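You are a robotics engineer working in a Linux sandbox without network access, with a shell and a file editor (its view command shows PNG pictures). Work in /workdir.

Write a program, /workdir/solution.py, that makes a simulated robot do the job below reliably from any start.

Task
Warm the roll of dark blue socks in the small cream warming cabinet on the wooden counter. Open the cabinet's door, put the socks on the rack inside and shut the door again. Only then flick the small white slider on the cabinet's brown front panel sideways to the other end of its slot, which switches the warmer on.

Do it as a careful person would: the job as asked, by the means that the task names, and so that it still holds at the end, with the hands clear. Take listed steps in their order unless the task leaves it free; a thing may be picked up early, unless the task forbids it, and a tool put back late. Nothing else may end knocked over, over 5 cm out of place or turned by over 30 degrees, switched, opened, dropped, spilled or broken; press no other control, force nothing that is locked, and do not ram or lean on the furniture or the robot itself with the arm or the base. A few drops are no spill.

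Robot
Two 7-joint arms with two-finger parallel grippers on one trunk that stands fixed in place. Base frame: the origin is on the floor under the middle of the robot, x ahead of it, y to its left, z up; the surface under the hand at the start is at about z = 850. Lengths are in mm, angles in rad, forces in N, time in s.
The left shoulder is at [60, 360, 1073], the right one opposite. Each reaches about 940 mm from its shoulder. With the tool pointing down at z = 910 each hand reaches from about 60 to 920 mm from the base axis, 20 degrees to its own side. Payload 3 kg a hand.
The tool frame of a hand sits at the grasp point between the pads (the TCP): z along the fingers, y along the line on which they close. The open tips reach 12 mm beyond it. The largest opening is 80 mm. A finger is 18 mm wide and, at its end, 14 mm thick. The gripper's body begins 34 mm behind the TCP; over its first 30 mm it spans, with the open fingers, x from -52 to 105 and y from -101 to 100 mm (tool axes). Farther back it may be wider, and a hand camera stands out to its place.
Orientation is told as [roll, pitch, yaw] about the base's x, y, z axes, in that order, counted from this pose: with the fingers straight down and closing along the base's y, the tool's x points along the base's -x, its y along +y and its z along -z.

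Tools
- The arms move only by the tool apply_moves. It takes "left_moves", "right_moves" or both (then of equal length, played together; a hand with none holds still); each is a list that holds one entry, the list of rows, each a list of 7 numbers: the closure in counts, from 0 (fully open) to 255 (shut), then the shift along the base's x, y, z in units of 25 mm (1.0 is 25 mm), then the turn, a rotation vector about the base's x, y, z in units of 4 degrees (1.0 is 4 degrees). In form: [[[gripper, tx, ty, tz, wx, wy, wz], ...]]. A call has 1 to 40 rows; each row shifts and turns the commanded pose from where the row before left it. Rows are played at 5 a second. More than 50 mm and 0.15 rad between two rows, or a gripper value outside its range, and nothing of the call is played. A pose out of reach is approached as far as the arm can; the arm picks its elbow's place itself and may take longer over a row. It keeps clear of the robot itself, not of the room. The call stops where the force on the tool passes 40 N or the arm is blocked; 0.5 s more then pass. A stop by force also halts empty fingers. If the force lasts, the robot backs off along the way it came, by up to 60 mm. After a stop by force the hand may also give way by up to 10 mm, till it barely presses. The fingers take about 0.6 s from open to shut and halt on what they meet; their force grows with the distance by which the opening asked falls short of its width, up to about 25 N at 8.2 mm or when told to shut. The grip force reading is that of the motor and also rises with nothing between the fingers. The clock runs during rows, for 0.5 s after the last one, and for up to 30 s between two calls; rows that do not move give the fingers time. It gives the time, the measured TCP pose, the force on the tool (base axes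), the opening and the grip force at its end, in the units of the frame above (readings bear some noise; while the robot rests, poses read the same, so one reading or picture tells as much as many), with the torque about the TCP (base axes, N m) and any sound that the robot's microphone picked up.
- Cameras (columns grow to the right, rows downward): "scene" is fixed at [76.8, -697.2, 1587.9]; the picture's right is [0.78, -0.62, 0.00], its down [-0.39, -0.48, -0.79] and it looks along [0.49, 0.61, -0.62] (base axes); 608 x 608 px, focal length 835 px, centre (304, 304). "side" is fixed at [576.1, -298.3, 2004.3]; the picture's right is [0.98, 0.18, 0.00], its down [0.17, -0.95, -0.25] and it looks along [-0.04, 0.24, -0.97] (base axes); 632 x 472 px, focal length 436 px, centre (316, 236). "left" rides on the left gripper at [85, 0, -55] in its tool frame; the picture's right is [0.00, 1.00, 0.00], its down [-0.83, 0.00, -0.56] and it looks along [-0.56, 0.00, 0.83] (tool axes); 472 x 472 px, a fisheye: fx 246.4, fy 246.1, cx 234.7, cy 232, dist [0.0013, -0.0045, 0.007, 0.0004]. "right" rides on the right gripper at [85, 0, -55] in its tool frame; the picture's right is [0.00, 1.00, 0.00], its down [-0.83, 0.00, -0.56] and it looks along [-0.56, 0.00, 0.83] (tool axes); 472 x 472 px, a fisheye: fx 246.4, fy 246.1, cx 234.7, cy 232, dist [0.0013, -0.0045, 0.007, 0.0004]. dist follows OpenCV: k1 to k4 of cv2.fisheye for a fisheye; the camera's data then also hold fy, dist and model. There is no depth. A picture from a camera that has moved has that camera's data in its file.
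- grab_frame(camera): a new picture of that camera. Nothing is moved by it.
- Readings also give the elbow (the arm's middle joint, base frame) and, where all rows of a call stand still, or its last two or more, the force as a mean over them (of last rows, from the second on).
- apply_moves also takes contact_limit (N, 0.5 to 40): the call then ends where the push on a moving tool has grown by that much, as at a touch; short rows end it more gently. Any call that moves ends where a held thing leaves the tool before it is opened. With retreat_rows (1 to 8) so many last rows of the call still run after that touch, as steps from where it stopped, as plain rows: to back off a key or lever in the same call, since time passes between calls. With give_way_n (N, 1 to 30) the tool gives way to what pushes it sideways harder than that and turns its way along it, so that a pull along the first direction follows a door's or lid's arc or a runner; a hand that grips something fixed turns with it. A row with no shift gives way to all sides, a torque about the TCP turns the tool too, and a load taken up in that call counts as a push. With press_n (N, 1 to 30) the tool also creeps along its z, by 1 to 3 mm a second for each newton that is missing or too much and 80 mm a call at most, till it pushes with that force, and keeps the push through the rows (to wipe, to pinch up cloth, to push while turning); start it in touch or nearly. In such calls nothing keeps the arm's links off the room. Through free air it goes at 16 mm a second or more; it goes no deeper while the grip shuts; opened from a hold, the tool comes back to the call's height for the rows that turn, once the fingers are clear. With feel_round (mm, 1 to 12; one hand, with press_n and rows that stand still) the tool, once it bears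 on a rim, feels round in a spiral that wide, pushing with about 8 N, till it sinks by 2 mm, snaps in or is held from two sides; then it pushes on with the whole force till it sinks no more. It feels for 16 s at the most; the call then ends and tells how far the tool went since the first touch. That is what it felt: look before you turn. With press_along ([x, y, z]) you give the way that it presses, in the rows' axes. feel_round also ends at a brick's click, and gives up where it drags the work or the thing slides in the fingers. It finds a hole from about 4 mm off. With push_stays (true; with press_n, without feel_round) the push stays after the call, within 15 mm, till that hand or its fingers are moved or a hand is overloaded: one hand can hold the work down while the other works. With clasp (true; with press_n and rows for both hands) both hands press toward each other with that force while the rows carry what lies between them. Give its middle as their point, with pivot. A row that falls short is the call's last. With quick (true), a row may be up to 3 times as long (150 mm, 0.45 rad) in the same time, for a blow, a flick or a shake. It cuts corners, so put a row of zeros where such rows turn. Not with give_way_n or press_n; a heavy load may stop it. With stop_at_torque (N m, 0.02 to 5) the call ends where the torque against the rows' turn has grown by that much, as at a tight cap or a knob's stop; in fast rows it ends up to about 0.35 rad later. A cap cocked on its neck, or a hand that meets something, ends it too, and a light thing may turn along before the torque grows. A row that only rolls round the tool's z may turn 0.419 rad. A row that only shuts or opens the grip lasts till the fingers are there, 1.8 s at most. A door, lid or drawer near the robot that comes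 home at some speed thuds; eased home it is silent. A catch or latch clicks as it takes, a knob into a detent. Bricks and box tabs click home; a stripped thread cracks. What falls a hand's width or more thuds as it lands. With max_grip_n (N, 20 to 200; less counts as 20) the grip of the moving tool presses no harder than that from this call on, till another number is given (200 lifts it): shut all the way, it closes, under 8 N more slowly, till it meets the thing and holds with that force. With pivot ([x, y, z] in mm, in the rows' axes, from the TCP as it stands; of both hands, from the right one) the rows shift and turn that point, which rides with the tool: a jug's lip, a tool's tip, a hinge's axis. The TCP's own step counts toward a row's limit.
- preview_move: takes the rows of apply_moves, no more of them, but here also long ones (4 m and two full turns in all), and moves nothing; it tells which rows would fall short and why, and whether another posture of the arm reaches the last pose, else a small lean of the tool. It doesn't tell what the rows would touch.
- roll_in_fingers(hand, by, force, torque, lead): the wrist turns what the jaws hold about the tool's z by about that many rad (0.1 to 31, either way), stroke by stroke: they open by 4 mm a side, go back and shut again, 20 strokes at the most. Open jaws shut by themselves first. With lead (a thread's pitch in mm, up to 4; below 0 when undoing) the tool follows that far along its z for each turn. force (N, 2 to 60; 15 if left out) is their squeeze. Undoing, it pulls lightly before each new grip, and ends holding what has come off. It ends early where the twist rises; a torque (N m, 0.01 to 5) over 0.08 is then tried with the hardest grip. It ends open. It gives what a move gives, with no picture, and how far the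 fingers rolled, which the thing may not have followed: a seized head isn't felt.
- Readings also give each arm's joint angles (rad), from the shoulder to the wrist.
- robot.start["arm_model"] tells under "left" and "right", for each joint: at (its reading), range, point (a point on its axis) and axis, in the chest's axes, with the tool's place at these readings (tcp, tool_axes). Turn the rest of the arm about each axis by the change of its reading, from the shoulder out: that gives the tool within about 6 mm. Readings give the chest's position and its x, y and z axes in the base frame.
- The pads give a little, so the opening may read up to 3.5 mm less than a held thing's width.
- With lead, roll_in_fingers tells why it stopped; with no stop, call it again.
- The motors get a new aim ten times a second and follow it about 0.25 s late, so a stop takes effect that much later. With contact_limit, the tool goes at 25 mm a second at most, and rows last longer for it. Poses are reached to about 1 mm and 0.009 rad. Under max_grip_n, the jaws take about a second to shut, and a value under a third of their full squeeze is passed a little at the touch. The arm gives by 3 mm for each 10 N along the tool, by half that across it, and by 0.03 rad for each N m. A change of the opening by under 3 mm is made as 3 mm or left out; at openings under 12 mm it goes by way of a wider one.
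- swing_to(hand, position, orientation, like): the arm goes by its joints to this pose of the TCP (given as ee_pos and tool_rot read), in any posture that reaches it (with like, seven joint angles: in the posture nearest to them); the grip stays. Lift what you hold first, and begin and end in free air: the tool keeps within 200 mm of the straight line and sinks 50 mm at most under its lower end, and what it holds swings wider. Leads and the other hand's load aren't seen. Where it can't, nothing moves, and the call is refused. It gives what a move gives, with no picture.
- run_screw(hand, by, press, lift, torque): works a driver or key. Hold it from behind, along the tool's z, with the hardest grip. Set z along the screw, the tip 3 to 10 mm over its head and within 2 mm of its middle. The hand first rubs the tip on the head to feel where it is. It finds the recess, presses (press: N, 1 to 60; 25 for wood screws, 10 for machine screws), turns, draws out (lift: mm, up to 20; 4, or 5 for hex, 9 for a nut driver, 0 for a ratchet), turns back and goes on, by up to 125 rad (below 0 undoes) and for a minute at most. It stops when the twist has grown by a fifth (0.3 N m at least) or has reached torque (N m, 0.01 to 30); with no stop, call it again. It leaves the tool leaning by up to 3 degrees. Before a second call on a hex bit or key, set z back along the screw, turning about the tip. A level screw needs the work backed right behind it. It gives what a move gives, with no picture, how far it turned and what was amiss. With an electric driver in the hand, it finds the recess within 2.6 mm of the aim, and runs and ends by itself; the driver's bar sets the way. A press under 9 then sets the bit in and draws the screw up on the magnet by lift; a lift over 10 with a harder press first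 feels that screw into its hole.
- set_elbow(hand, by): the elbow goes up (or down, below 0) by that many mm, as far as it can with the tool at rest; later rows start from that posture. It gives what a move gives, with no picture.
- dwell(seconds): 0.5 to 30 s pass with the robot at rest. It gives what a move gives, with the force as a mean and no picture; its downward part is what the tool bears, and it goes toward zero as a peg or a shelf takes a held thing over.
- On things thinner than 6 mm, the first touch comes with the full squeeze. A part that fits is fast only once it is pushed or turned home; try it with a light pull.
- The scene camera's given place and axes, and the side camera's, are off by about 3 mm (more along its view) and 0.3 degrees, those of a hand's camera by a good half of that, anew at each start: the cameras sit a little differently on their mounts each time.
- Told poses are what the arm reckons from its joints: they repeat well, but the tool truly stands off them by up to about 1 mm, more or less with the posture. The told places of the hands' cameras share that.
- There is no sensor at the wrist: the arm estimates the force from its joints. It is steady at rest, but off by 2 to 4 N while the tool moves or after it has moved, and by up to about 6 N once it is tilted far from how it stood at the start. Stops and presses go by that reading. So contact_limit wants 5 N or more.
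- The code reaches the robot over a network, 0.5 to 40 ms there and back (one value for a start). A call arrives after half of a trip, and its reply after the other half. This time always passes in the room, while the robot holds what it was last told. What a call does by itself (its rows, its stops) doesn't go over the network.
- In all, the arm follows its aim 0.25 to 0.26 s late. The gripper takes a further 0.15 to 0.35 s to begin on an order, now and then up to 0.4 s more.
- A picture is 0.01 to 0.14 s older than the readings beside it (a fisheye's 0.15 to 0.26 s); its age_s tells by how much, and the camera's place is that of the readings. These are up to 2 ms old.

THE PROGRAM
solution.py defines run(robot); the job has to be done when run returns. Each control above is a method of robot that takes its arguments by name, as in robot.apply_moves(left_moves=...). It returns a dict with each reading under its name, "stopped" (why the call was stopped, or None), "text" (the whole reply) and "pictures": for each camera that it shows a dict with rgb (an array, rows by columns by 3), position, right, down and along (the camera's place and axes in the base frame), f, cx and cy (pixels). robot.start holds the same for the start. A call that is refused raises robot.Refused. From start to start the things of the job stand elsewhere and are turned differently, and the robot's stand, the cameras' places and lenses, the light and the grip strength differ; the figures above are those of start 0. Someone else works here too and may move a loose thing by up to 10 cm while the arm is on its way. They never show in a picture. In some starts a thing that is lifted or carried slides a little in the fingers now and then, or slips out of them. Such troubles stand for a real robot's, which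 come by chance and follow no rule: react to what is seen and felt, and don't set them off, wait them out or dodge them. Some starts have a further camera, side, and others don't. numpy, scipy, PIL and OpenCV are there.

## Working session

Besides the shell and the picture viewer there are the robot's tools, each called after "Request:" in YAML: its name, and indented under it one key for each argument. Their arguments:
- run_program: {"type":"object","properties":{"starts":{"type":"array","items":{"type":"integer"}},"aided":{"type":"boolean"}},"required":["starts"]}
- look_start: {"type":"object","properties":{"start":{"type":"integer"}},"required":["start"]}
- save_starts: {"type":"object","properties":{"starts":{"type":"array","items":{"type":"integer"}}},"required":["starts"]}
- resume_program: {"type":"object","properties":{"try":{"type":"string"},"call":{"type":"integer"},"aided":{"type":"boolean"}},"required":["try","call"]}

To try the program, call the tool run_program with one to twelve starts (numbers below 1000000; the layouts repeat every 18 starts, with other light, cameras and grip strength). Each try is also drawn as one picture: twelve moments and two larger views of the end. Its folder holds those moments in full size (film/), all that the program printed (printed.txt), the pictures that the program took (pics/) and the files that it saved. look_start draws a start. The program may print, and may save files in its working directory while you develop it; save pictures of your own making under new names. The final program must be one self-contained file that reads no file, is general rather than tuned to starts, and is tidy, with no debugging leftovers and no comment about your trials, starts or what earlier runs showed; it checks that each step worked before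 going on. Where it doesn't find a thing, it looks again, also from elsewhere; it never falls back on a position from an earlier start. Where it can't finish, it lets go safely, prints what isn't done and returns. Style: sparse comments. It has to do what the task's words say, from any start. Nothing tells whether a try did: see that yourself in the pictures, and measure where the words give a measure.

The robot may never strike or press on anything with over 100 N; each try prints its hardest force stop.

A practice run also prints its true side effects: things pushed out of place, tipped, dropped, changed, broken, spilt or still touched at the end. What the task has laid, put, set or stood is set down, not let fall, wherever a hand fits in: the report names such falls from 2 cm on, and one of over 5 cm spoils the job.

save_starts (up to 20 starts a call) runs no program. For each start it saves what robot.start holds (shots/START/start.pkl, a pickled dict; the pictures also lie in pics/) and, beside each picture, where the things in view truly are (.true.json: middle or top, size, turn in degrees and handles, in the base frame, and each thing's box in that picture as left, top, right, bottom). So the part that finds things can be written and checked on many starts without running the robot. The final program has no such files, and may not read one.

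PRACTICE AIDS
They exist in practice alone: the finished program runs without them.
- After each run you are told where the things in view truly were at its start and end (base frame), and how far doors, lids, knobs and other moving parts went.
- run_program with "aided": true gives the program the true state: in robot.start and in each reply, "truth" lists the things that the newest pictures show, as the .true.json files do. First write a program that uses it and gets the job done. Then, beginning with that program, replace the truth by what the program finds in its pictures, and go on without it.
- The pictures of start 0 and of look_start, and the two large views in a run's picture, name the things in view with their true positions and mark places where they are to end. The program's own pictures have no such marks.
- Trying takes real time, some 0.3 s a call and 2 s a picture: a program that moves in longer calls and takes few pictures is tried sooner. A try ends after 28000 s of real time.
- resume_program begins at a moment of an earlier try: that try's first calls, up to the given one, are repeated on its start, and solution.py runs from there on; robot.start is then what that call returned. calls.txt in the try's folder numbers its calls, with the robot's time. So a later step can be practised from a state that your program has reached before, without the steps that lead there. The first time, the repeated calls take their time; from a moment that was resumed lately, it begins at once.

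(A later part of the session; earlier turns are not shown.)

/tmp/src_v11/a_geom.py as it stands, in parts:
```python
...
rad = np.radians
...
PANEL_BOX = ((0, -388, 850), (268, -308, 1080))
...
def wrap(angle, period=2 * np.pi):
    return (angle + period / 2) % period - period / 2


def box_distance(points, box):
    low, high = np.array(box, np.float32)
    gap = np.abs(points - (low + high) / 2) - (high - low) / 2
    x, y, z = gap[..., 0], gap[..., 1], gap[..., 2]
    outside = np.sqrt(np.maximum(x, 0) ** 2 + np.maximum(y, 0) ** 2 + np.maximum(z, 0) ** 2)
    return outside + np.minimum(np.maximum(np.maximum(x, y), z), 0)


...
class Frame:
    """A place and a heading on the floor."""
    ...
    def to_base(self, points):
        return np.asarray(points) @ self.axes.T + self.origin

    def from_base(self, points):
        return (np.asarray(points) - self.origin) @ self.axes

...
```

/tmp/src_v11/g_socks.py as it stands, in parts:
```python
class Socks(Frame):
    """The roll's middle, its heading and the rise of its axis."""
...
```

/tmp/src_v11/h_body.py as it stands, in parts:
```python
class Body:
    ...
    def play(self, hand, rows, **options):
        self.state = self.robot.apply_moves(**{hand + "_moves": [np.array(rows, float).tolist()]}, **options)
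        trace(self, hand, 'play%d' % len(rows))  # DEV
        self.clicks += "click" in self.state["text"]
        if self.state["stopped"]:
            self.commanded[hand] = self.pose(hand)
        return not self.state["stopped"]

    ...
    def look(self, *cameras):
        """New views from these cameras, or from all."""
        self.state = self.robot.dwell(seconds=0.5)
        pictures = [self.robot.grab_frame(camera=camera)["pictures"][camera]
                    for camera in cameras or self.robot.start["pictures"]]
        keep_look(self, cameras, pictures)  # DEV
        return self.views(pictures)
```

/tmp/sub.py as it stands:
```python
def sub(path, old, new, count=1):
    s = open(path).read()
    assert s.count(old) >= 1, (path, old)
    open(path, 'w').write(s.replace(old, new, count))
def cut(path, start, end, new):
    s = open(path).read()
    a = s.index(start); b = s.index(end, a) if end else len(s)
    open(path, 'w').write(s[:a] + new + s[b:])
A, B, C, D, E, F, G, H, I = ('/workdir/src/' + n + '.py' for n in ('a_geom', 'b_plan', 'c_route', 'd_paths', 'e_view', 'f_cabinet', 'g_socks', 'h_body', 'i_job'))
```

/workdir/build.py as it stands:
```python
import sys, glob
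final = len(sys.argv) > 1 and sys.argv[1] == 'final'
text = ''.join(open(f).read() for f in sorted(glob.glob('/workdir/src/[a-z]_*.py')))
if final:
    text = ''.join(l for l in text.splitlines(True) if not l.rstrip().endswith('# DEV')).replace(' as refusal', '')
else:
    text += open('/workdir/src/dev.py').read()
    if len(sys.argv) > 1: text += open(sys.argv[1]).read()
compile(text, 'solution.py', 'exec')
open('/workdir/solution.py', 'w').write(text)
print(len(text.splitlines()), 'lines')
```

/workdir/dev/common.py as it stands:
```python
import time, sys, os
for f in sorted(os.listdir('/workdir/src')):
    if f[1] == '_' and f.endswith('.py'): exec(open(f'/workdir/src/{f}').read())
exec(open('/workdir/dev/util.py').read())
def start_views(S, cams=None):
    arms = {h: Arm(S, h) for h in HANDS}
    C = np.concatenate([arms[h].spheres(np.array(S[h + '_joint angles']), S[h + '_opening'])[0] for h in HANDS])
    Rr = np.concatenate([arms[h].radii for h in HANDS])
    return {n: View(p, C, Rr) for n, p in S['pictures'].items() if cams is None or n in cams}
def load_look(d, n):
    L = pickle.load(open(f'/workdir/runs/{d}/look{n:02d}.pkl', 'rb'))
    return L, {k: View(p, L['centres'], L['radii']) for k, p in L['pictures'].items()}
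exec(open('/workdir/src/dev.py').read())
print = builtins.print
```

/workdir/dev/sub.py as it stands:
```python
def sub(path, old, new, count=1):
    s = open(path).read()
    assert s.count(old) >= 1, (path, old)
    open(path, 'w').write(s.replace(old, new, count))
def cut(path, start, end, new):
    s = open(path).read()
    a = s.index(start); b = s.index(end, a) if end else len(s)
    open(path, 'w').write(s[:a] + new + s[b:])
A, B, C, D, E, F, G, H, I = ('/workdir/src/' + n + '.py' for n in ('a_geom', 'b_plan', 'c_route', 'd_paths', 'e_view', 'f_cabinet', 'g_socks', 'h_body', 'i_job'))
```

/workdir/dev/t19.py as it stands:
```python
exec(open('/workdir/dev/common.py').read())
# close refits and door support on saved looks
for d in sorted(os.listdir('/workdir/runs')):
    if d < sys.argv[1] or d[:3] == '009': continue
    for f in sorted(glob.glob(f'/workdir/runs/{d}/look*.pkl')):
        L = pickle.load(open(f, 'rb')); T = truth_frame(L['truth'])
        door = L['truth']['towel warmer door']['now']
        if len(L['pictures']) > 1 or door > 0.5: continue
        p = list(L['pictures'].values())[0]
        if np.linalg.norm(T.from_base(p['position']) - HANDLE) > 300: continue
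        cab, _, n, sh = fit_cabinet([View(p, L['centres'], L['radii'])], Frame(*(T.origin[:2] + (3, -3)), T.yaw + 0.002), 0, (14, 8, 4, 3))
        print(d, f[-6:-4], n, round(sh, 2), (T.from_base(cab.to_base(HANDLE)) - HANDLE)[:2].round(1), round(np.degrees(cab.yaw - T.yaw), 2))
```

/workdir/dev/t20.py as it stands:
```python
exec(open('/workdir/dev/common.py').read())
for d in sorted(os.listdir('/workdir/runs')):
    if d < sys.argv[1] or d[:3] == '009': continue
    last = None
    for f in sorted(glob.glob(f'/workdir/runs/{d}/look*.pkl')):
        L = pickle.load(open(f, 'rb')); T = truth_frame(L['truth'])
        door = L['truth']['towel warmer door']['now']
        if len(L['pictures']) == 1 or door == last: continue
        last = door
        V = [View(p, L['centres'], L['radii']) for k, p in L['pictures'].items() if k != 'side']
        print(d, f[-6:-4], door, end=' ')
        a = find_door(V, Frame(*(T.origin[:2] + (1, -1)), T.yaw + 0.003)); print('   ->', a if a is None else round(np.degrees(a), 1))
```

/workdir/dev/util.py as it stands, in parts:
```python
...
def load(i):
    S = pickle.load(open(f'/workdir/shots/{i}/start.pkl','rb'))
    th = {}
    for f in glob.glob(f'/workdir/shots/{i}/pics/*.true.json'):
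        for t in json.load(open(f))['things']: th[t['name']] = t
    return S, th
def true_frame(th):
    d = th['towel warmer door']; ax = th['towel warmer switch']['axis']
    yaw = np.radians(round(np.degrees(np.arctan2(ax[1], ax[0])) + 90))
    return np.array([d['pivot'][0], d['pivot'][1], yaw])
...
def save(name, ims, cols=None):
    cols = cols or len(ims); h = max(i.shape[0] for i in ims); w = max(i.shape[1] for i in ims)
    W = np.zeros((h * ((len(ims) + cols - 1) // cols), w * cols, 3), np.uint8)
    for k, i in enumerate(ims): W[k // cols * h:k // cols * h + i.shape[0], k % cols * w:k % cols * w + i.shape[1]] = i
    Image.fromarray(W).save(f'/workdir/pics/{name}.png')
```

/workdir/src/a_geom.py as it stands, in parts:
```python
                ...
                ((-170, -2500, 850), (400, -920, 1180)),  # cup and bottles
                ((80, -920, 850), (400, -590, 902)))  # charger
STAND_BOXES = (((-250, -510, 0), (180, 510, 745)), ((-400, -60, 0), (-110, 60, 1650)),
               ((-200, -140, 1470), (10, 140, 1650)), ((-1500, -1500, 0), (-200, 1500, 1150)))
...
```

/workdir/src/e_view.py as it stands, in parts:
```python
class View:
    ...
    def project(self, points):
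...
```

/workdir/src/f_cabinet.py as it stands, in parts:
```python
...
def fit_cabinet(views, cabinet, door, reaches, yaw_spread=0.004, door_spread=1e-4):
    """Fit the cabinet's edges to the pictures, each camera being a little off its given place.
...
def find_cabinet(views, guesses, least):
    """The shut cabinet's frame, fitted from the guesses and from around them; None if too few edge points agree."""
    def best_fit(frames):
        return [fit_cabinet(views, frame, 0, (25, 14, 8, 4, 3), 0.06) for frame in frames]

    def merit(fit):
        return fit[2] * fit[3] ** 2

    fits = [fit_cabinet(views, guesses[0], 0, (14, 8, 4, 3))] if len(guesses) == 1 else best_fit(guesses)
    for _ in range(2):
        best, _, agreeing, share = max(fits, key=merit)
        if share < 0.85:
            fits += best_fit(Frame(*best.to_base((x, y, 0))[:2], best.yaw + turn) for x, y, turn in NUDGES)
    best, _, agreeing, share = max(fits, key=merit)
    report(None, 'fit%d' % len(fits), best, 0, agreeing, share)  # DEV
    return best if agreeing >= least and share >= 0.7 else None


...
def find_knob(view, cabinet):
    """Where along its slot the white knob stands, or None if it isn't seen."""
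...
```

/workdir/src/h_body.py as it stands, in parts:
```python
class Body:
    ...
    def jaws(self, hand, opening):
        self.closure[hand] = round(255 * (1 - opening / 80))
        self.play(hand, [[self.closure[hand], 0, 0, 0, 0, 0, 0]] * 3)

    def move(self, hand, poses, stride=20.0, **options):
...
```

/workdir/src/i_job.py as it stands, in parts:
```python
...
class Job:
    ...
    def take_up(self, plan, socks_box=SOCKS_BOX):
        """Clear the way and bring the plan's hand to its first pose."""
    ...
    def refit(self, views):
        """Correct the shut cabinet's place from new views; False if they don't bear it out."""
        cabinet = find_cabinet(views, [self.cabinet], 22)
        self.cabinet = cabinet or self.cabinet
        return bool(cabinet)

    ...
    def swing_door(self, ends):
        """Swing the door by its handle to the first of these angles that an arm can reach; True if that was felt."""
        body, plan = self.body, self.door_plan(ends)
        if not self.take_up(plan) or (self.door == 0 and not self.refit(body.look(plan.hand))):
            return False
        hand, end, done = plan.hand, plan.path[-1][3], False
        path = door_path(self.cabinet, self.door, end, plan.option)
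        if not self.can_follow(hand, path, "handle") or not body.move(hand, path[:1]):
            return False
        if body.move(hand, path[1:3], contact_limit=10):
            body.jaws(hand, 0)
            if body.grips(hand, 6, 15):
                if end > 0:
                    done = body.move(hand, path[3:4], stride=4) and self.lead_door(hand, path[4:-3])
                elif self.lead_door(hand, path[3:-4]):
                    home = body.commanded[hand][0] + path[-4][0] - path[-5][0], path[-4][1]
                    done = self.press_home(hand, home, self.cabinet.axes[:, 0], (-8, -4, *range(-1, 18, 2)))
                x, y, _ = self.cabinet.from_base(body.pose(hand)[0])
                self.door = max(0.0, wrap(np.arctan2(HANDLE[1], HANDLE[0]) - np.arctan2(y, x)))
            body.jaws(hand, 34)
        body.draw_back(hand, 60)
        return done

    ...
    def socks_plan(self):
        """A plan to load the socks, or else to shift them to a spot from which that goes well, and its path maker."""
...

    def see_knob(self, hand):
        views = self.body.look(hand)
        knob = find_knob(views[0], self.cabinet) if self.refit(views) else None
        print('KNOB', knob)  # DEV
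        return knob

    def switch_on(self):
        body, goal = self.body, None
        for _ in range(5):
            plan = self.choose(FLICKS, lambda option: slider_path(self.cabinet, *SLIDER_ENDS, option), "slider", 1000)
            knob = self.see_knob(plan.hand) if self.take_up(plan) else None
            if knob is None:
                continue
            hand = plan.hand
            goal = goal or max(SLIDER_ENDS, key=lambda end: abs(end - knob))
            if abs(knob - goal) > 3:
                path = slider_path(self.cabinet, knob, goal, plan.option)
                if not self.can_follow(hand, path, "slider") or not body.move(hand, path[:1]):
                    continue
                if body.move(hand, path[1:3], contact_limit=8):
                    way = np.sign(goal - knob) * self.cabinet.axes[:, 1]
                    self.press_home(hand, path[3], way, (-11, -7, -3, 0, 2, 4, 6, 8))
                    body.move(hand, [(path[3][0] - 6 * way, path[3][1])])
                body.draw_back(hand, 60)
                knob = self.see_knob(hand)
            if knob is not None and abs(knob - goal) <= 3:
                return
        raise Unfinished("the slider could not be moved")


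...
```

```bash
cd /workdir; export OMP_NUM_THREADS=1; (python3 dev/t19.py 010 > /tmp/a.txt & python3 dev/t20.py 008 > /tmp/b.txt; wait); cat /tmp/a.txt; paste - - < /tmp/b.txt
```

```text
010_start4 01 67 0.94 [ 0.5 -0.5] 0.05
010_start4 12 45 1.0 [ 1.5 -0.5] 0.11
010_start4 13 44 1.0 [ 1.6 -0.4] 0.1
010_start5 01 59 0.95 [2.2 0.5] -0.02
010_start5 11 58 0.95 [1.4 1.3] 0.02
010_start5 12 58 0.97 [1.4 1.7] 0.03
010_start6 01 66 0.94 [-1.1  1.5] 0.05
010_start6 24 58 0.97 [-1.3  0.4] 0.08
010_start6 25 59 0.98 [-1.2  0.4] 0.09
010_start7 01 45 1.0 [ 0.9 -1. ] 0.08
010_start7 18 44 1.0 [ 0.2 -0. ] 0.08
010_start7 19 44 1.0 [ 0.  -0.3] 0.08
010_start8 01 64 0.94 [0.7 1.1] 0.18
010_start8 11 43 0.98 [-4.2  0.8] 0.11
010_start8 12 43 1.0 [-4.2  1. ] 0.11
010_start9 01 75 0.97 [1.9 1.1] 0.08
010_start9 11 57 0.93 [1.6 1. ] 0.08
010_start9 12 58 0.97 [1.4 1. ] 0.08
011_start10 01 44 0.96 [ 2.9 -1.6] 0.11
011_start10 11 45 1.0 [ 2.8 -0.5] 0.11
011_start10 12 40 1.0 [ 2.9 -0.5] 0.11
011_start11 01 64 0.91 [0.8 2.1] 0.11
011_start11 11 42 0.98 [-0.  -0.5] 0.1
011_start11 12 41 0.95 [-0.2 -0.7] 0.09
011_start12 01 43 0.98 [ 0.6 -2. ] 0.07
011_start12 11 45 1.0 [ 0.5 -1.4] 0.08
011_start12 12 43 1.0 [ 0.3 -1.4] 0.08
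011_start13 01 56 1.0 [ 2.4 -1.4] 0.05
011_start13 11 58 0.94 [ 1.3 -0.1] 0.01
011_start13 12 57 0.95 [ 1.4 -0.3] 0.03
011_start14 01 59 0.95 [2.9 0. ] 0.05
011_start14 11 44 1.0 [3.5 0.5] 0.13
011_start14 12 42 1.0 [3.5 1. ] 0.13
011_start15 01 59 0.95 [-0.6  0.9] 0.01
011_start15 11 58 0.95 [-0.8  0.7] 0.04
011_start15 12 58 0.97 [-0.8  0.8] 0.07
011_start16 01 62 0.95 [1.5 2.3] 0.02
011_start16 11 57 0.93 [1.9 2.1] 0.04
011_start16 12 57 0.95 [1.9 2.1] 0.04
011_start17 04 46 1.0 [-5.2  0.7] 0.11
011_start17 14 59 0.97 [ 2.  -0.5] 0.09
011_start17 15 55 0.92 [ 1.8 -0.9] 0.1
008_start1 03 63.3 SUPPORT 41.0 2.0	   -> 63.2
008_start1 05 88.5 SUPPORT 24.0 -26.0	   -> 87.8
008_start1 31 0.0 SUPPORT 63.0 -26.0	   -> 0.0
008_start2 03 77.3 SUPPORT 61.0 1.0	   -> 77.2
008_start2 12 0.0 SUPPORT 123.0 6.0	   -> 0.0
008_start3 03 90.5 SUPPORT 31.0 -11.0	   -> 90.0
008_start3 17 0.0 SUPPORT 113.0 -6.0	   -> 0.0
008_start4 01 0.0 SUPPORT 106.0 8.0	   -> 0.0
008_start4 04 90.5 SUPPORT 37.0 -4.0	   -> 90.9
008_start4 18 0.0 SUPPORT 83.0 -1.0	   -> 0.0
008_start5 02 0.0 SUPPORT 113.0 -7.0	   -> 0.0
008_start6 03 64.3 SUPPORT 52.0 16.0	   -> 64.2
008_start6 05 90.1 SUPPORT 11.0 -14.0	   -> 90.5
010_start4 02 90.5 SUPPORT 40.0 -23.0	   -> 90.7
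010_start4 11 0.0 SUPPORT 114.0 -1.0	   -> 0.0
010_start5 02 90.3 SUPPORT 24.0 -13.0	   -> 90.5
010_start5 10 0.0 SUPPORT 92.0 2.0	   -> 0.0
010_start6 02 90.3 SUPPORT 16.0 -7.0	   -> 90.6
010_start6 23 0.0 SUPPORT 112.0 -19.0	   -> 0.0
010_start7 02 90.5 SUPPORT 41.0 7.0	   -> 92.0
010_start7 17 0.0 SUPPORT 122.0 -15.0	   -> 0.0
010_start8 02 90.5 SUPPORT 32.0 -7.0	   -> 90.3
010_start8 10 0.0 SUPPORT 81.0 4.0	   -> 0.1
010_start9 02 90.0 SUPPORT 42.0 -4.0	   -> 89.8
010_start9 10 0.0 SUPPORT 109.0 -5.0	   -> 0.0
011_start10 02 90.0 SUPPORT 19.0 -1.0	   -> 94.1
011_start10 10 0.0 SUPPORT 106.0 4.0	   -> 0.0
011_start11 02 89.9 SUPPORT 30.0 -17.0	   -> 89.6
011_start11 10 0.0 SUPPORT 91.0 11.0	   -> 0.0
011_start12 02 90.5 SUPPORT 36.0 6.0	   -> 90.8
011_start12 10 0.0 SUPPORT 99.0 5.0	   -> 0.0
011_start13 02 90.4 SUPPORT 19.0 -7.0	   -> 88.4
011_start13 10 0.0 SUPPORT 88.0 4.0	   -> 0.0
011_start14 02 90.2 SUPPORT 59.0 -2.0	   -> 90.1
011_start14 10 0.0 SUPPORT 89.0 8.0	   -> 0.0
011_start15 02 90.0 SUPPORT 46.0 6.0	   -> 89.7
011_start15 10 0.0 SUPPORT 65.0 0.0	   -> 0.0
011_start16 02 90.3 SUPPORT 47.0 -1.0	   -> 90.2
011_start16 10 0.0 SUPPORT 112.0 -0.0	   -> 0.0
011_start17 01 0.0 SUPPORT 148.0 -12.0	   -> 0.1
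011_start17 05 89.3 SUPPORT 24.0 -17.0	   -> 88.9
011_start17 13 0.0 SUPPORT 139.0 -6.0	   -> 0.0
```

```bash
cd /workdir; cat > /tmp/p.py <<'E'
exec(open('/workdir/dev/sub.py').read())
sub(I,"not self.refit(body.look(plan.hand))","not self.refit(body.look())")
cut(I,"    def see_knob(self, hand):","    def switch_on(self):",'''    def see_knob(self, hand):
        """Where the knob stands in its slot, read against the cabinet as the hand's own camera shows it."""
        views = self.body.look(hand)
        cabinet = find_cabinet(views, [self.cabinet], 22)
        knob = find_knob(views[0], cabinet) if cabinet else None
        print('KNOB', knob)  # DEV
        return knob

''')
sub(I,"knob = self.see_knob(plan.hand) if self.take_up(plan) else None","knob = self.see_knob(plan.hand) if self.take_up(plan) and self.refit(body.look()) else None")
sub(H,"""        self.play(hand, [[self.closure[hand], 0, 0, 0, 0, 0, 0]] * 3)
""","""        for _ in range(2):
            if self.play(hand, [[self.closure[hand], 0, 0, 0, 0, 0, 0]] * 3):
                break
""")
E
python3 /tmp/p.py; cat > dev/t25.py <<'E'
exec(open('/workdir/dev/common.py').read())
for i in range(18):
    S,th=load(i); cab=Frame(*true_frame(th)); t=th['rolled socks']
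    print(i,cab.origin[:2],round(np.degrees(cab.yaw)),cab.from_base(t['centre']).round(),round(np.degrees(wrap(rad(t['yaw'])-cab.yaw,np.pi))))
S,th=load(1); cab=Frame(*true_frame(th))
for n,t in th.items(): print(n,cab.from_base(t.get('centre',t.get('top',[0,0,0]))).round(),t.get('size'))
E
python3 dev/t25.py; ls dev
```

```text
0 [732. 238.] 0 [ -89. -596.  880.] -72
1 [969. -66.] -45 [  69. -520.  880.] 35
2 [ 969. -279.] -45 [-119. -552.  880.] -15
3 [732. 238.] 0 [  57. -499.  880.] 40
4 [561.  50.] 45 [-105. -516.  880.] -36
5 [732. 338.] 0 [ -37. -534.  880.] -21
6 [732. 338.] 0 [-122. -593.  880.] -75
7 [732. 388.] 0 [  10. -567.  880.] -70
8 [682. 588.] 0 [ -55. -534.  880.] 34
9 [732. 238.] 0 [  60. -550.  880.] -26
10 [732. 288.] 0 [ -83. -521.  880.] -24
11 [832. 438.] 0 [-125. -534.  880.] -65
12 [732. 338.] 0 [-132. -528.  880.] 89
13 [279. 898.] 45 [ -49. -585.  880.] 81
14 [682. 588.] 0 [-106. -510.  880.] 34
15 [732. 238.] 0 [-114. -573.  880.] -30
16 [732. 238.] 0 [ -22. -554.  880.] 10
17 [969. -66.] -45 [-142. -513.  880.] -17
towel warmer door [   8. -155.  971.] None
rolled socks [  69. -520.  880.] [85.0, 70.0, 59.0]
towel warmer switch [  -8. -342.  960.] None
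green hot towel [ -69. -751.  853.] None
base.py
body.py
common.py
e1.py
e2.py
e3.py
kin.py
log.py
looks.py
show.py
sub.py
t1.py
t10.py
t11.py
t12.py
t13.py
t14.py
t15.py
t16.py
t17.py
t18.py
t19.py
t2.py
t20.py
t21.py
t22.py
t23.py
t24.py
t25.py
t3.py
t4.py
t5.py
t6.py
t7.py
t8.py
t9.py
util.py
```

```bash
cd /workdir; cat > dev/t26.py <<'E'
exec(open('/workdir/dev/common.py').read())
show=print
def print(*a,**k): pass
class Fake:
    def __init__(s,S): s.start=S
for seed in range(int(sys.argv[1]),int(sys.argv[2])):
    rng=np.random.default_rng(seed); i=seed%18
    S,th=load(i); cab=Frame(*true_frame(th)); t=th['rolled socks']
    while True:
        a=rng.uniform(0,2*np.pi); d=rng.uniform(60,105); p=np.array(t['centre'])+d*np.array([np.cos(a),np.sin(a),0])
        s=Socks(*p,rad(t['yaw']+rng.uniform(-25,25)))
        ends=cab.from_base(s.middle+np.outer((-1,0,1),20*s.along))
        if cab.from_base(p)[0]>-150 and box_distance(ends,PANEL_BOX).min()>35 and box_distance(ends,((110,-720,850),(230,-600,900))).min()>35: break
    job=Job(Fake(S)); job.cabinet,job.door,job.socks=cab,rad(90),s
    t0=time.time(); plan,mk=job.socks_plan()
    show(seed,i,cab.from_base(p)[:2].round(),round(np.degrees(wrap(s.yaw-cab.yaw,np.pi))),plan and (plan.hand,plan.option,round(float(plan.quality),2)),'%.0f'%(time.time()-t0),flush=True)
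E
export OMP_NUM_THREADS=1; (timeout 560 python3 dev/t26.py 0 54 > /tmp/a.txt & timeout 560 python3 dev/t26.py 54 108 > /tmp/b.txt; wait); cat /tmp/a.txt /tmp/b.txt
```

```text
0 0 [-136. -651.] 85 ('right', (1, -12, -160, -155, 100), 0.73) 4
1 1 [   2. -598.] 17 ('right', (0, 12, -190, -140, 100), 0.73) 3
2 2 [-101. -466.] -4 ('right', (0, 12, -220, -140, 100), 0.73) 3
3 3 [ 118. -463.] 55 ('right', (1, 0, 20, 0), 0.96) 6
4 4 [ -70. -592.] -12 ('right', (1, 24, -190, -140, 100), 0.73) 3
5 5 [  -4. -625.] -20 ('left', (0, 24, -160, -140, 100), 0.73) 5
6 6 [ -77. -549.] -57 ('left', (1, 12, -160, -140, 100), 0.73) 6
7 7 [ -61. -638.] -56 ('left', (1, 12, -220, -155, 100), 0.73) 4
8 8 [-104. -442.] 25 ('left', (0, 24, -190, -140, 100), 0.73) 3
9 9 [ -16. -519.] -48 ('right', (0, 0, 0, 0), 1.0) 7
10 10 [ -16. -540.] -8 ('right', (0, 0, -160, -155, 100), 0.73) 3
11 11 [ -68. -474.] -60 ('right', (0, 0, 20, 12), 0.9) 8
12 12 [-133. -425.] 73 ('right', (1, 0, 0, 0), 1.0) 8
13 13 [ -55. -683.] -83 ('left', (0, -12, -220, -155, 100), 0.49) 3
14 14 [ -69. -577.] 44 ('left', (0, 24, -190, -140, 100), 0.73) 3
15 15 [-148. -664.] -38 ('right', (1, 0, -190, -155, 100), 0.73) 4
16 16 [ -94. -586.] -10 ('right', (0, -12, -220, -155, 100), 0.73) 3
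17 17 [ -76. -525.] -14 ('right', (0, 0, -190, -155, 100), 0.73) 4
18 0 [   1. -545.] -69 ('right', (1, 0, 0, 0), 1.0) 9
19 1 [ -29. -548.] 24 ('right', (0, 0, -220, -155, 100), 0.73) 3
20 2 [-102. -449.] -5 ('right', (0, 0, -190, -140, 120), 0.73) 4
21 3 [  74. -585.] 50 None 14
22 4 [-101. -447.] -57 ('right', (1, -12, -190, -155, 100), 0.73) 2
23 5 [ -68. -617.] -40 ('left', (0, 24, -190, -140, 100), 0.73) 4
24 6 [ -77. -638.] -63 ('left', (1, 12, -220, -140, 100), 0.73) 3
25 7 [  42. -516.] -84 ('right', (0, 0, 0, 0), 1.0) 6
26 8 [-125. -530.] 12 ('left', (0, 24, -190, -140, 100), 0.73) 3
27 9 [  36. -620.] -45 ('right', (0, 0, -160, -140, 120), 0.73) 3
28 10 [ -23. -601.] -11 ('right', (0, 0, -220, -155, 100), 0.73) 3
29 11 [ -46. -508.] -64 ('right', (0, 0, 20, 12), 0.9) 7
30 12 [-125. -449.] 69 ('right', (1, 0, 0, 0), 1.0) 9
31 13 [ -38. -647.] 90 ('left', (0, 1, 0, 0), 1.0) 7
32 14 [ -60. -438.] 28 ('left', (0, 24, -190, -140, 100), 0.73) 3
33 15 [-116. -487.] -37 ('right', (1, 0, -220, -140, 100), 0.73) 5
34 16 [  77. -551.] -3 ('right', (0, -12, -220, -155, 100), 0.73) 3
35 17 [ -84. -485.] -42 ('right', (0, 0, -190, -155, 100), 0.73) 5
36 0 [ -56. -525.] -52 ('right', (1, 0, -220, -140, 120), 0.73) 5
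37 1 [ 118. -481.] 19 ('right', (0, 0, 0, 12), 0.28) 22
38 2 [-113. -653.] -38 ('right', (0, 0, -190, -155, 120), 0.73) 4
39 3 [ -27. -500.] 22 ('right', (1, 0, -160, -140, 100), 0.73) 3
40 4 [ -21. -553.] -15 ('right', (1, 24, -190, -140, 100), 0.73) 3
41 5 [  54. -561.] -40 ('right', (0, 0, 0, 0), 1.0) 8
42 6 [-110. -672.] -57 ('left', (1, 24, -160, -140, 100), 0.73) 6
43 7 [ -26. -618.] 86 ('right', (1, 1, 0, 12), 0.88) 8
44 8 [  -4. -484.] 29 ('left', (0, 24, -190, -140, 100), 0.73) 3
45 9 [ -15. -587.] -13 ('right', (0, -12, -220, -155, 100), 0.73) 3
46 10 [ -30. -556.] -35 ('right', (0, 12, -190, -155, 100), 0.73) 4
47 11 [-130. -628.] -67 ('left', (0, 12, -190, -140, 100), 0.73) 4
48 12 [-116. -465.] 68 ('right', (1, 0, 0, 0), 1.0) 9
49 13 [ -42. -498.] 76 ('left', (1, 24, -190, -140, 100), 0.73) 3
50 14 [ -83. -605.] 36 ('left', (0, 24, -190, -140, 100), 0.73) 3
51 15 [ -45. -599.] -42 ('right', (1, 0, -160, -140, 100), 0.73) 4
52 16 [ -86. -611.] 11 ('right', (0, -12, -190, -155, 100), 0.73) 2
53 17 [ -82. -443.] -25 ('right', (0, 12, -220, -140, 100), 0.73) 4
54 0 [ -75. -514.] 87 ('right', (0, 0, 0, 0), 1.0) 7
55 1 [ 164. -546.] 21 None 16
56 2 [ -83. -600.] 9 ('right', (0, 12, -160, -140, 100), 0.73) 3
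57 3 [  24. -573.] 57 ('right', (1, 0, 20, -12), 0.47) 23
58 4 [ -65. -425.] -49 ('right', (1, -12, -190, -155, 100), 0.73) 3
59 5 [-120. -585.] -40 ('left', (0, 12, -160, -155, 100), 0.73) 7
60 6 [-150. -538.] 83 ('left', (1, -12, -160, -155, 100), 0.73) 7
61 7 [ -57. -500.] -61 ('right', (0, 1, 0, 0), 1.0) 9
62 8 [-127. -593.] 48 ('left', (0, 24, -190, -140, 100), 0.73) 3
63 9 [ -37. -589.] -41 ('right', (0, -12, -220, -155, 100), 0.73) 4
64 10 [  -5. -550.] -46 ('right', (0, 0, -220, -155, 100), 0.73) 4
65 11 [ -45. -510.] -71 ('right', (0, 0, 20, 12), 0.9) 7
66 12 [ -51. -570.] 68 ('right', (1, 0, 0, 0), 1.0) 9
67 13 [ -65. -521.] 82 ('left', (1, 24, -190, -140, 100), 0.73) 3
68 14 [ -49. -449.] 40 ('left', (0, 24, -160, -140, 100), 0.73) 3
69 15 [-122. -654.] -14 ('right', (1, -12, -190, -155, 100), 0.73) 2
70 16 [ -90. -491.] 1 ('right', (0, 0, -160, -140, 120), 0.73) 3
71 17 [-138. -582.] -40 ('right', (0, 0, -190, -155, 100), 0.73) 4
72 0 [ -57. -647.] -85 ('right', (1, 0, -220, -140, 120), 0.73) 4
73 1 [  14. -569.] 23 ('right', (0, 12, -160, -140, 100), 0.73) 2
74 2 [ -36. -541.] -6 ('right', (0, 0, -220, -140, 120), 0.73) 3
75 3 [  16. -592.] 53 ('right', (1, 0, 20, -12), 0.9) 8
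76 4 [-148. -611.] -27 ('right', (1, 24, -190, -140, 100), 0.73) 3
77 5 [ -18. -617.] -34 ('left', (0, 24, -190, -140, 100), 0.73) 6
78 6 [ -82. -659.] -72 ('right', (1, 0, 0, 0), 1.0) 12
79 7 [  72. -553.] -89 ('right', (0, 0, 0, 0), 0.94) 7
80 8 [ -60. -595.] 11 ('left', (0, 24, -190, -140, 100), 0.73) 3
81 9 [  -4. -522.] -5 ('right', (0, 0, -190, -155, 120), 0.73) 3
82 10 [  15. -522.] -38 ('right', (0, 0, 0, 0), 1.0) 8
83 11 [ -65. -585.] -71 ('left', (0, -12, -190, -155, 100), 0.71) 5
84 12 [-143. -628.] -79 ('right', (0, 0, 0, 0), 0.99) 11
85 13 [  22. -624.] 79 ('left', (0, 0, -20, 12), 0.14) 22
86 14 [ -42. -527.] 29 ('left', (0, 24, -190, -140, 100), 0.73) 3
87 15 [-146. -477.] -55 ('right', (1, 0, -220, -155, 100), 0.73) 5
88 16 [   3. -466.] 19 ('right', (0, 0, -190, -140, 100), 0.73) 3
89 17 [ -90. -446.] 3 ('right', (0, 0, -160, -155, 100), 0.73) 3
90 0 [-120. -690.] -76 ('right', (1, -12, -220, -155, 100), 0.73) 4
91 1 [ -16. -465.] 51 ('right', (0, 0, 0, 0), 1.0) 9
92 2 [-128. -614.] -22 ('right', (0, 12, -190, -155, 100), 0.66) 4
93 3 [ 141. -507.] 38 ('right', (0, 0, -20, 12), 0.9) 7
94 4 [ -33. -453.] -25 ('right', (1, 12, -190, -140, 100), 0.73) 3
95 5 [-135. -560.] -35 ('left', (0, 12, -190, -155, 100), 0.73) 7
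96 6 [-134. -685.] -73 ('left', (1, 12, -220, -155, 100), 0.73) 5
97 7 [ -26. -638.] -69 ('right', (1, 0, 0, 0), 1.0) 11
98 8 [  37. -568.] 13 ('left', (0, 24, -190, -140, 100), 0.73) 3
99 9 [ -25. -553.] -25 ('right', (0, 0, -220, -155, 120), 0.73) 4
100 10 [ -39. -596.] -35 ('right', (0, 12, -160, -155, 100), 0.73) 4
101 11 [ -54. -560.] -51 ('left', (0, 12, -190, -140, 100), 0.73) 4
102 12 [ -86. -455.] -75 ('right', (1, 1, 20, 0), 1.0) 9
103 13 [ -22. -520.] 65 ('left', (1, 24, -190, -140, 100), 0.73) 3
104 14 [ -58. -587.] 20 ('left', (0, 24, -190, -140, 100), 0.73) 2
105 15 [ -51. -629.] -24 ('right', (1, -12, -190, -155, 100), 0.73) 2
106 16 [  39. -561.] -9 ('right', (0, -12, -220, -155, 100), 0.73) 2
107 17 [-130. -593.] -17 ('right', (0, 12, -190, -140, 100), 0.73) 4
```

```bash
cd /workdir; cat > dev/t27.py <<'E'
exec(open('/workdir/dev/common.py').read())
ims=[]
for i,n in ((1,'left'),(1,'side'),(3,'side'),(9,'side'),(9,'right'),(3,'right')):
    S,th=load(i); cab=Frame(*true_frame(th)); v=start_views(S,[n])[n]
    us=np.arange(360,-200,-1.0); vs=np.arange(-380,-1000,-1.0)
    P=cab.to_base(np.stack([*np.meshgrid(us,vs,indexing='ij'),np.full((len(us),len(vs)),865.)],-1))
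    px=v.project(P).astype(np.float32)
    im=cv2.remap(np.ascontiguousarray(S['pictures'][n]['rgb']),px[...,0],px[...,1],cv2.INTER_CUBIC)
    for u in range(-100,361,100): cv2.line(im,(0,360-u),(12,360-u),(255,0,0)); cv2.putText(im,str(u),(14,364-u),0,0.4,(255,0,0))
    for w in range(-400,-1000,-100): cv2.line(im,(-380-w,548),(-380-w,560),(255,0,0)); cv2.putText(im,str(w),(-395-w,545),0,0.4,(255,0,0))
    cv2.rectangle(im,(210,0),(540,280),(0,255,255))
    ims.append(im)
save('ov',ims,3)
E
python3 dev/t27.py
```

```text
(no output)
```

View /workdir/pics/ov.png

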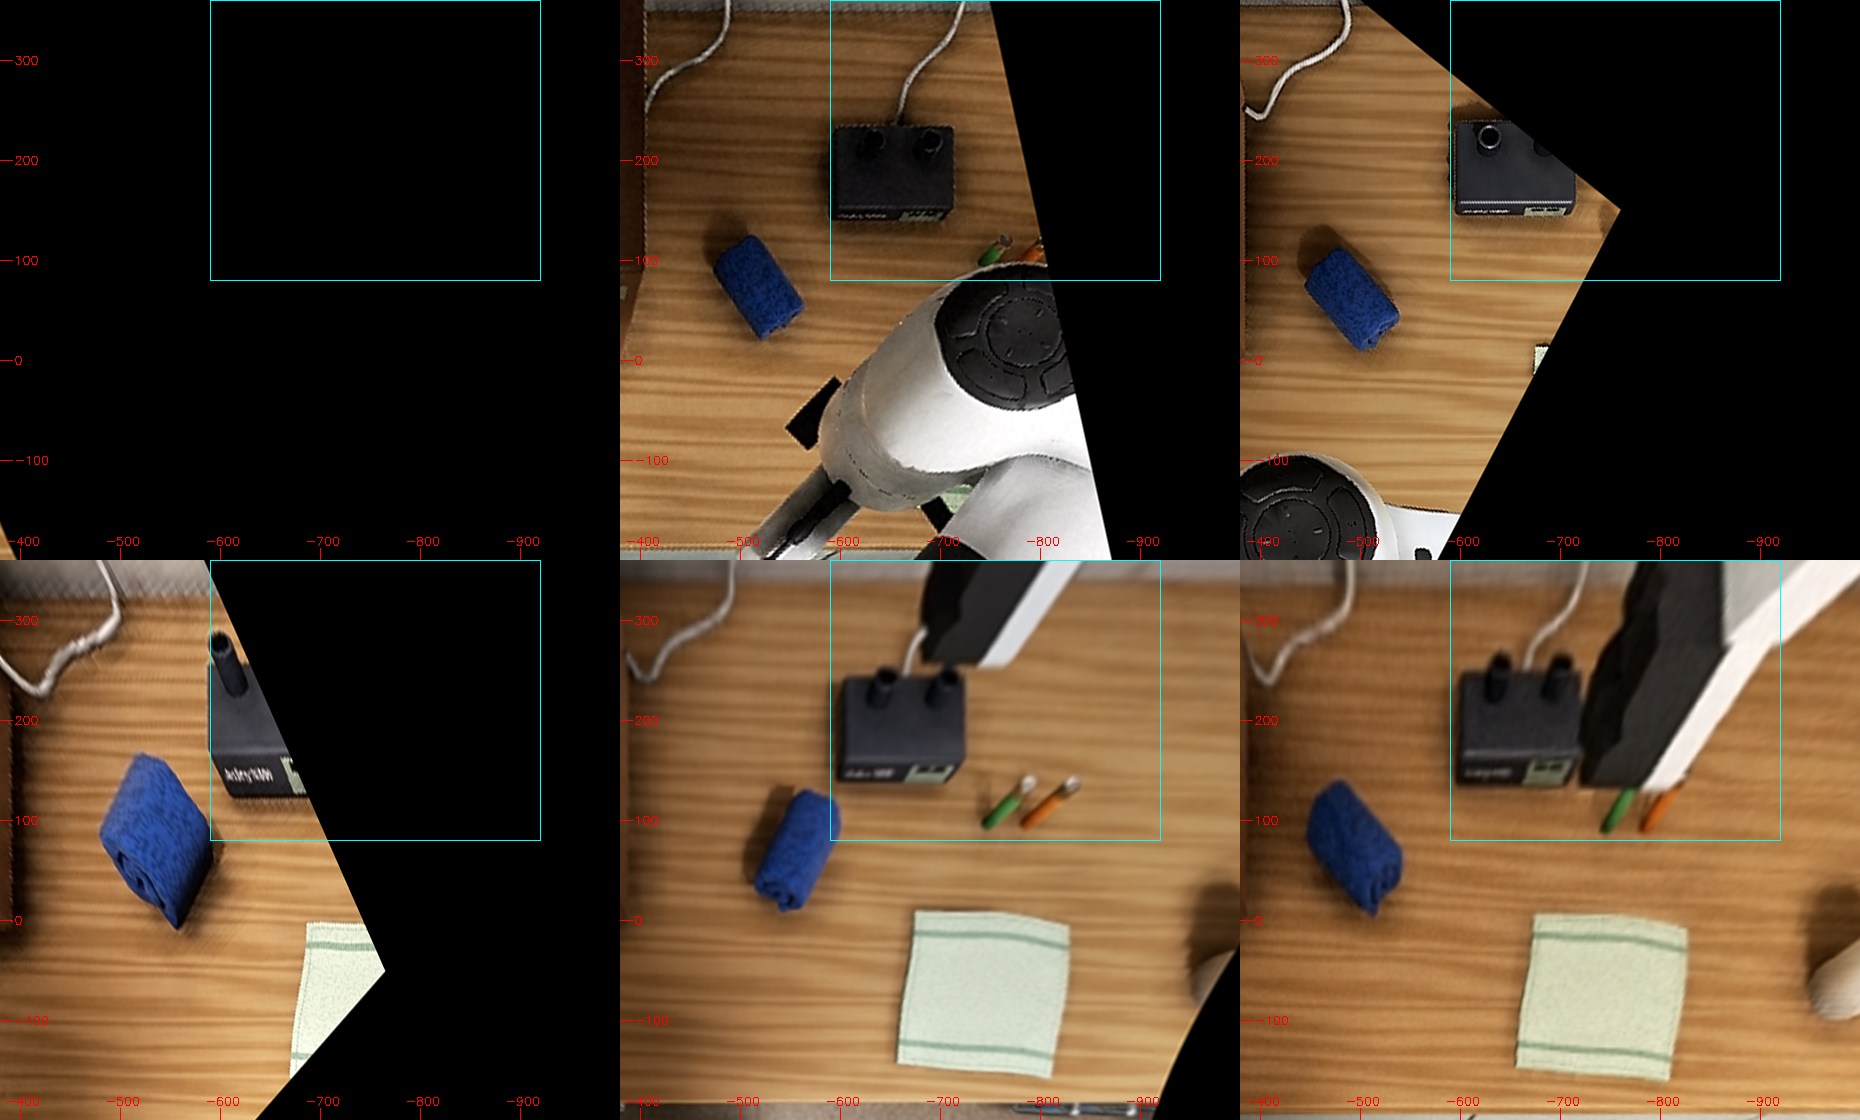

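```bash
cd /workdir; cat > /tmp/p.py <<'E'
exec(open('/workdir/dev/sub.py').read())
sub(A,"""                ((80, -920, 850), (400, -590, 902)))  # charger
""","""                ((90, -920, 850), (400, -735, 902)),  # cells
                ((143, -735, 850), (400, -594, 900)))  # charger
""")
sub(F,'''    def best_fit(frames):
        return [fit_cabinet(views, frame, 0, (25, 14, 8, 4, 3), 0.06) for frame in frames]
''','''    def fit_widely(frames):
        return [fit_cabinet(views, frame, 0, (25, 14, 8, 4, 3), 0.06) for frame in frames]
''')
sub(F,"else best_fit(guesses)","else fit_widely(guesses)")
sub(F,"fits += best_fit(","fits += fit_widely(")
sub(F,"        best, _, agreeing, share = max(fits, key=merit)\n        if share < 0.85:","        best, *_, share = max(fits, key=merit)\n        if share < 0.85:")
E
python3 /tmp/p.py; python3 build.py; export OMP_NUM_THREADS=1; (python3 dev/t26.py 21 22; python3 dev/t26.py 55 56;  python3 dev/t26.py 37 38) & (python3 dev/t26.py 57 58; python3 dev/t26.py 85 86); wait; cat dev/log.py
```

```text
1324 lines
21 3 [  74. -585.] 50 ('right', (1, 0, 0, -12), 0.88) 9
57 3 [  24. -573.] 57 ('right', (1, 0, 0, 0), 1.0) 9
85 13 [  22. -624.] 79 ('left', (1, 0, 0, 0), 1.0) 7
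55 1 [ 164. -546.] 21 None 18
37 1 [ 118. -481.] 19 ('right', (0, 0, -190, -155, 100), 0.73) 3
import sys, re, glob
for d in sys.argv[1:]:
  for f in sorted(glob.glob(f'/workdir/runs/{d}*/log.txt') or glob.glob(f'/workdir/runs/{d}*/printed.txt')):
    print('=====', f.split('/')[3]); out = []; last = None; fmax = 0
    for l in open(f):
        l = l.rstrip().replace('np.float64', '').replace('array', '')
        if l.startswith(' SW'): continue
        if l.startswith('  '):
            m = re.search(r'socks \[([^\]]*)\]', l)
            F = re.search(r' F \[([^\]]*)\]', l); F = sum(float(x) ** 2 for x in F.group(1).split(',')) ** 0.5
            odd = l.endswith(("']", '"]'))
            if odd or F > 12 or ('swing' in l and float(l.split()[3]) > 35): out.append(re.sub(r'\s+', ' ', l).replace('.0', '').replace('the commanded pose', '')[:215])
        elif l.startswith(('PLAN',)): out.append(l[:l.rfind(", '[")] if "'[" in l else l)
        elif l.startswith(('STEP', 'LOOK', 'REST', 'SUPPORT')): pass
        elif l.startswith('ROUTE'):
            if ' 42 ' not in l or 'None' in l: out.append(l)
        elif l.startswith('FOLLOW'):
            if float(l.split()[1]) < 0.4: out.append(l)
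        elif l.startswith('STILL'):
            if float(l.split()[1]) < 0.85: out.append(l)
        elif l.startswith('SOCKS'):
            m = re.search(r'err \[([^\]]*)\] (-?\d+)', l)
            if not m or max(abs(float(x)) for x in m.group(1).split()) > 8 or abs(int(m.group(2))) > 8: out.append(l)
        elif l.startswith('FIT'):
            m = re.search(r'err \[([^\]]*)\] (-?[\d.]+)', l)
            if not m or max(abs(float(x)) for x in m.group(1).split()) > (5 if 'survey' in l else 3) or abs(float(m.group(2))) > 0.7: out.append(l)
        else: out.append(l[:200])
    print('\n'.join(out))
```

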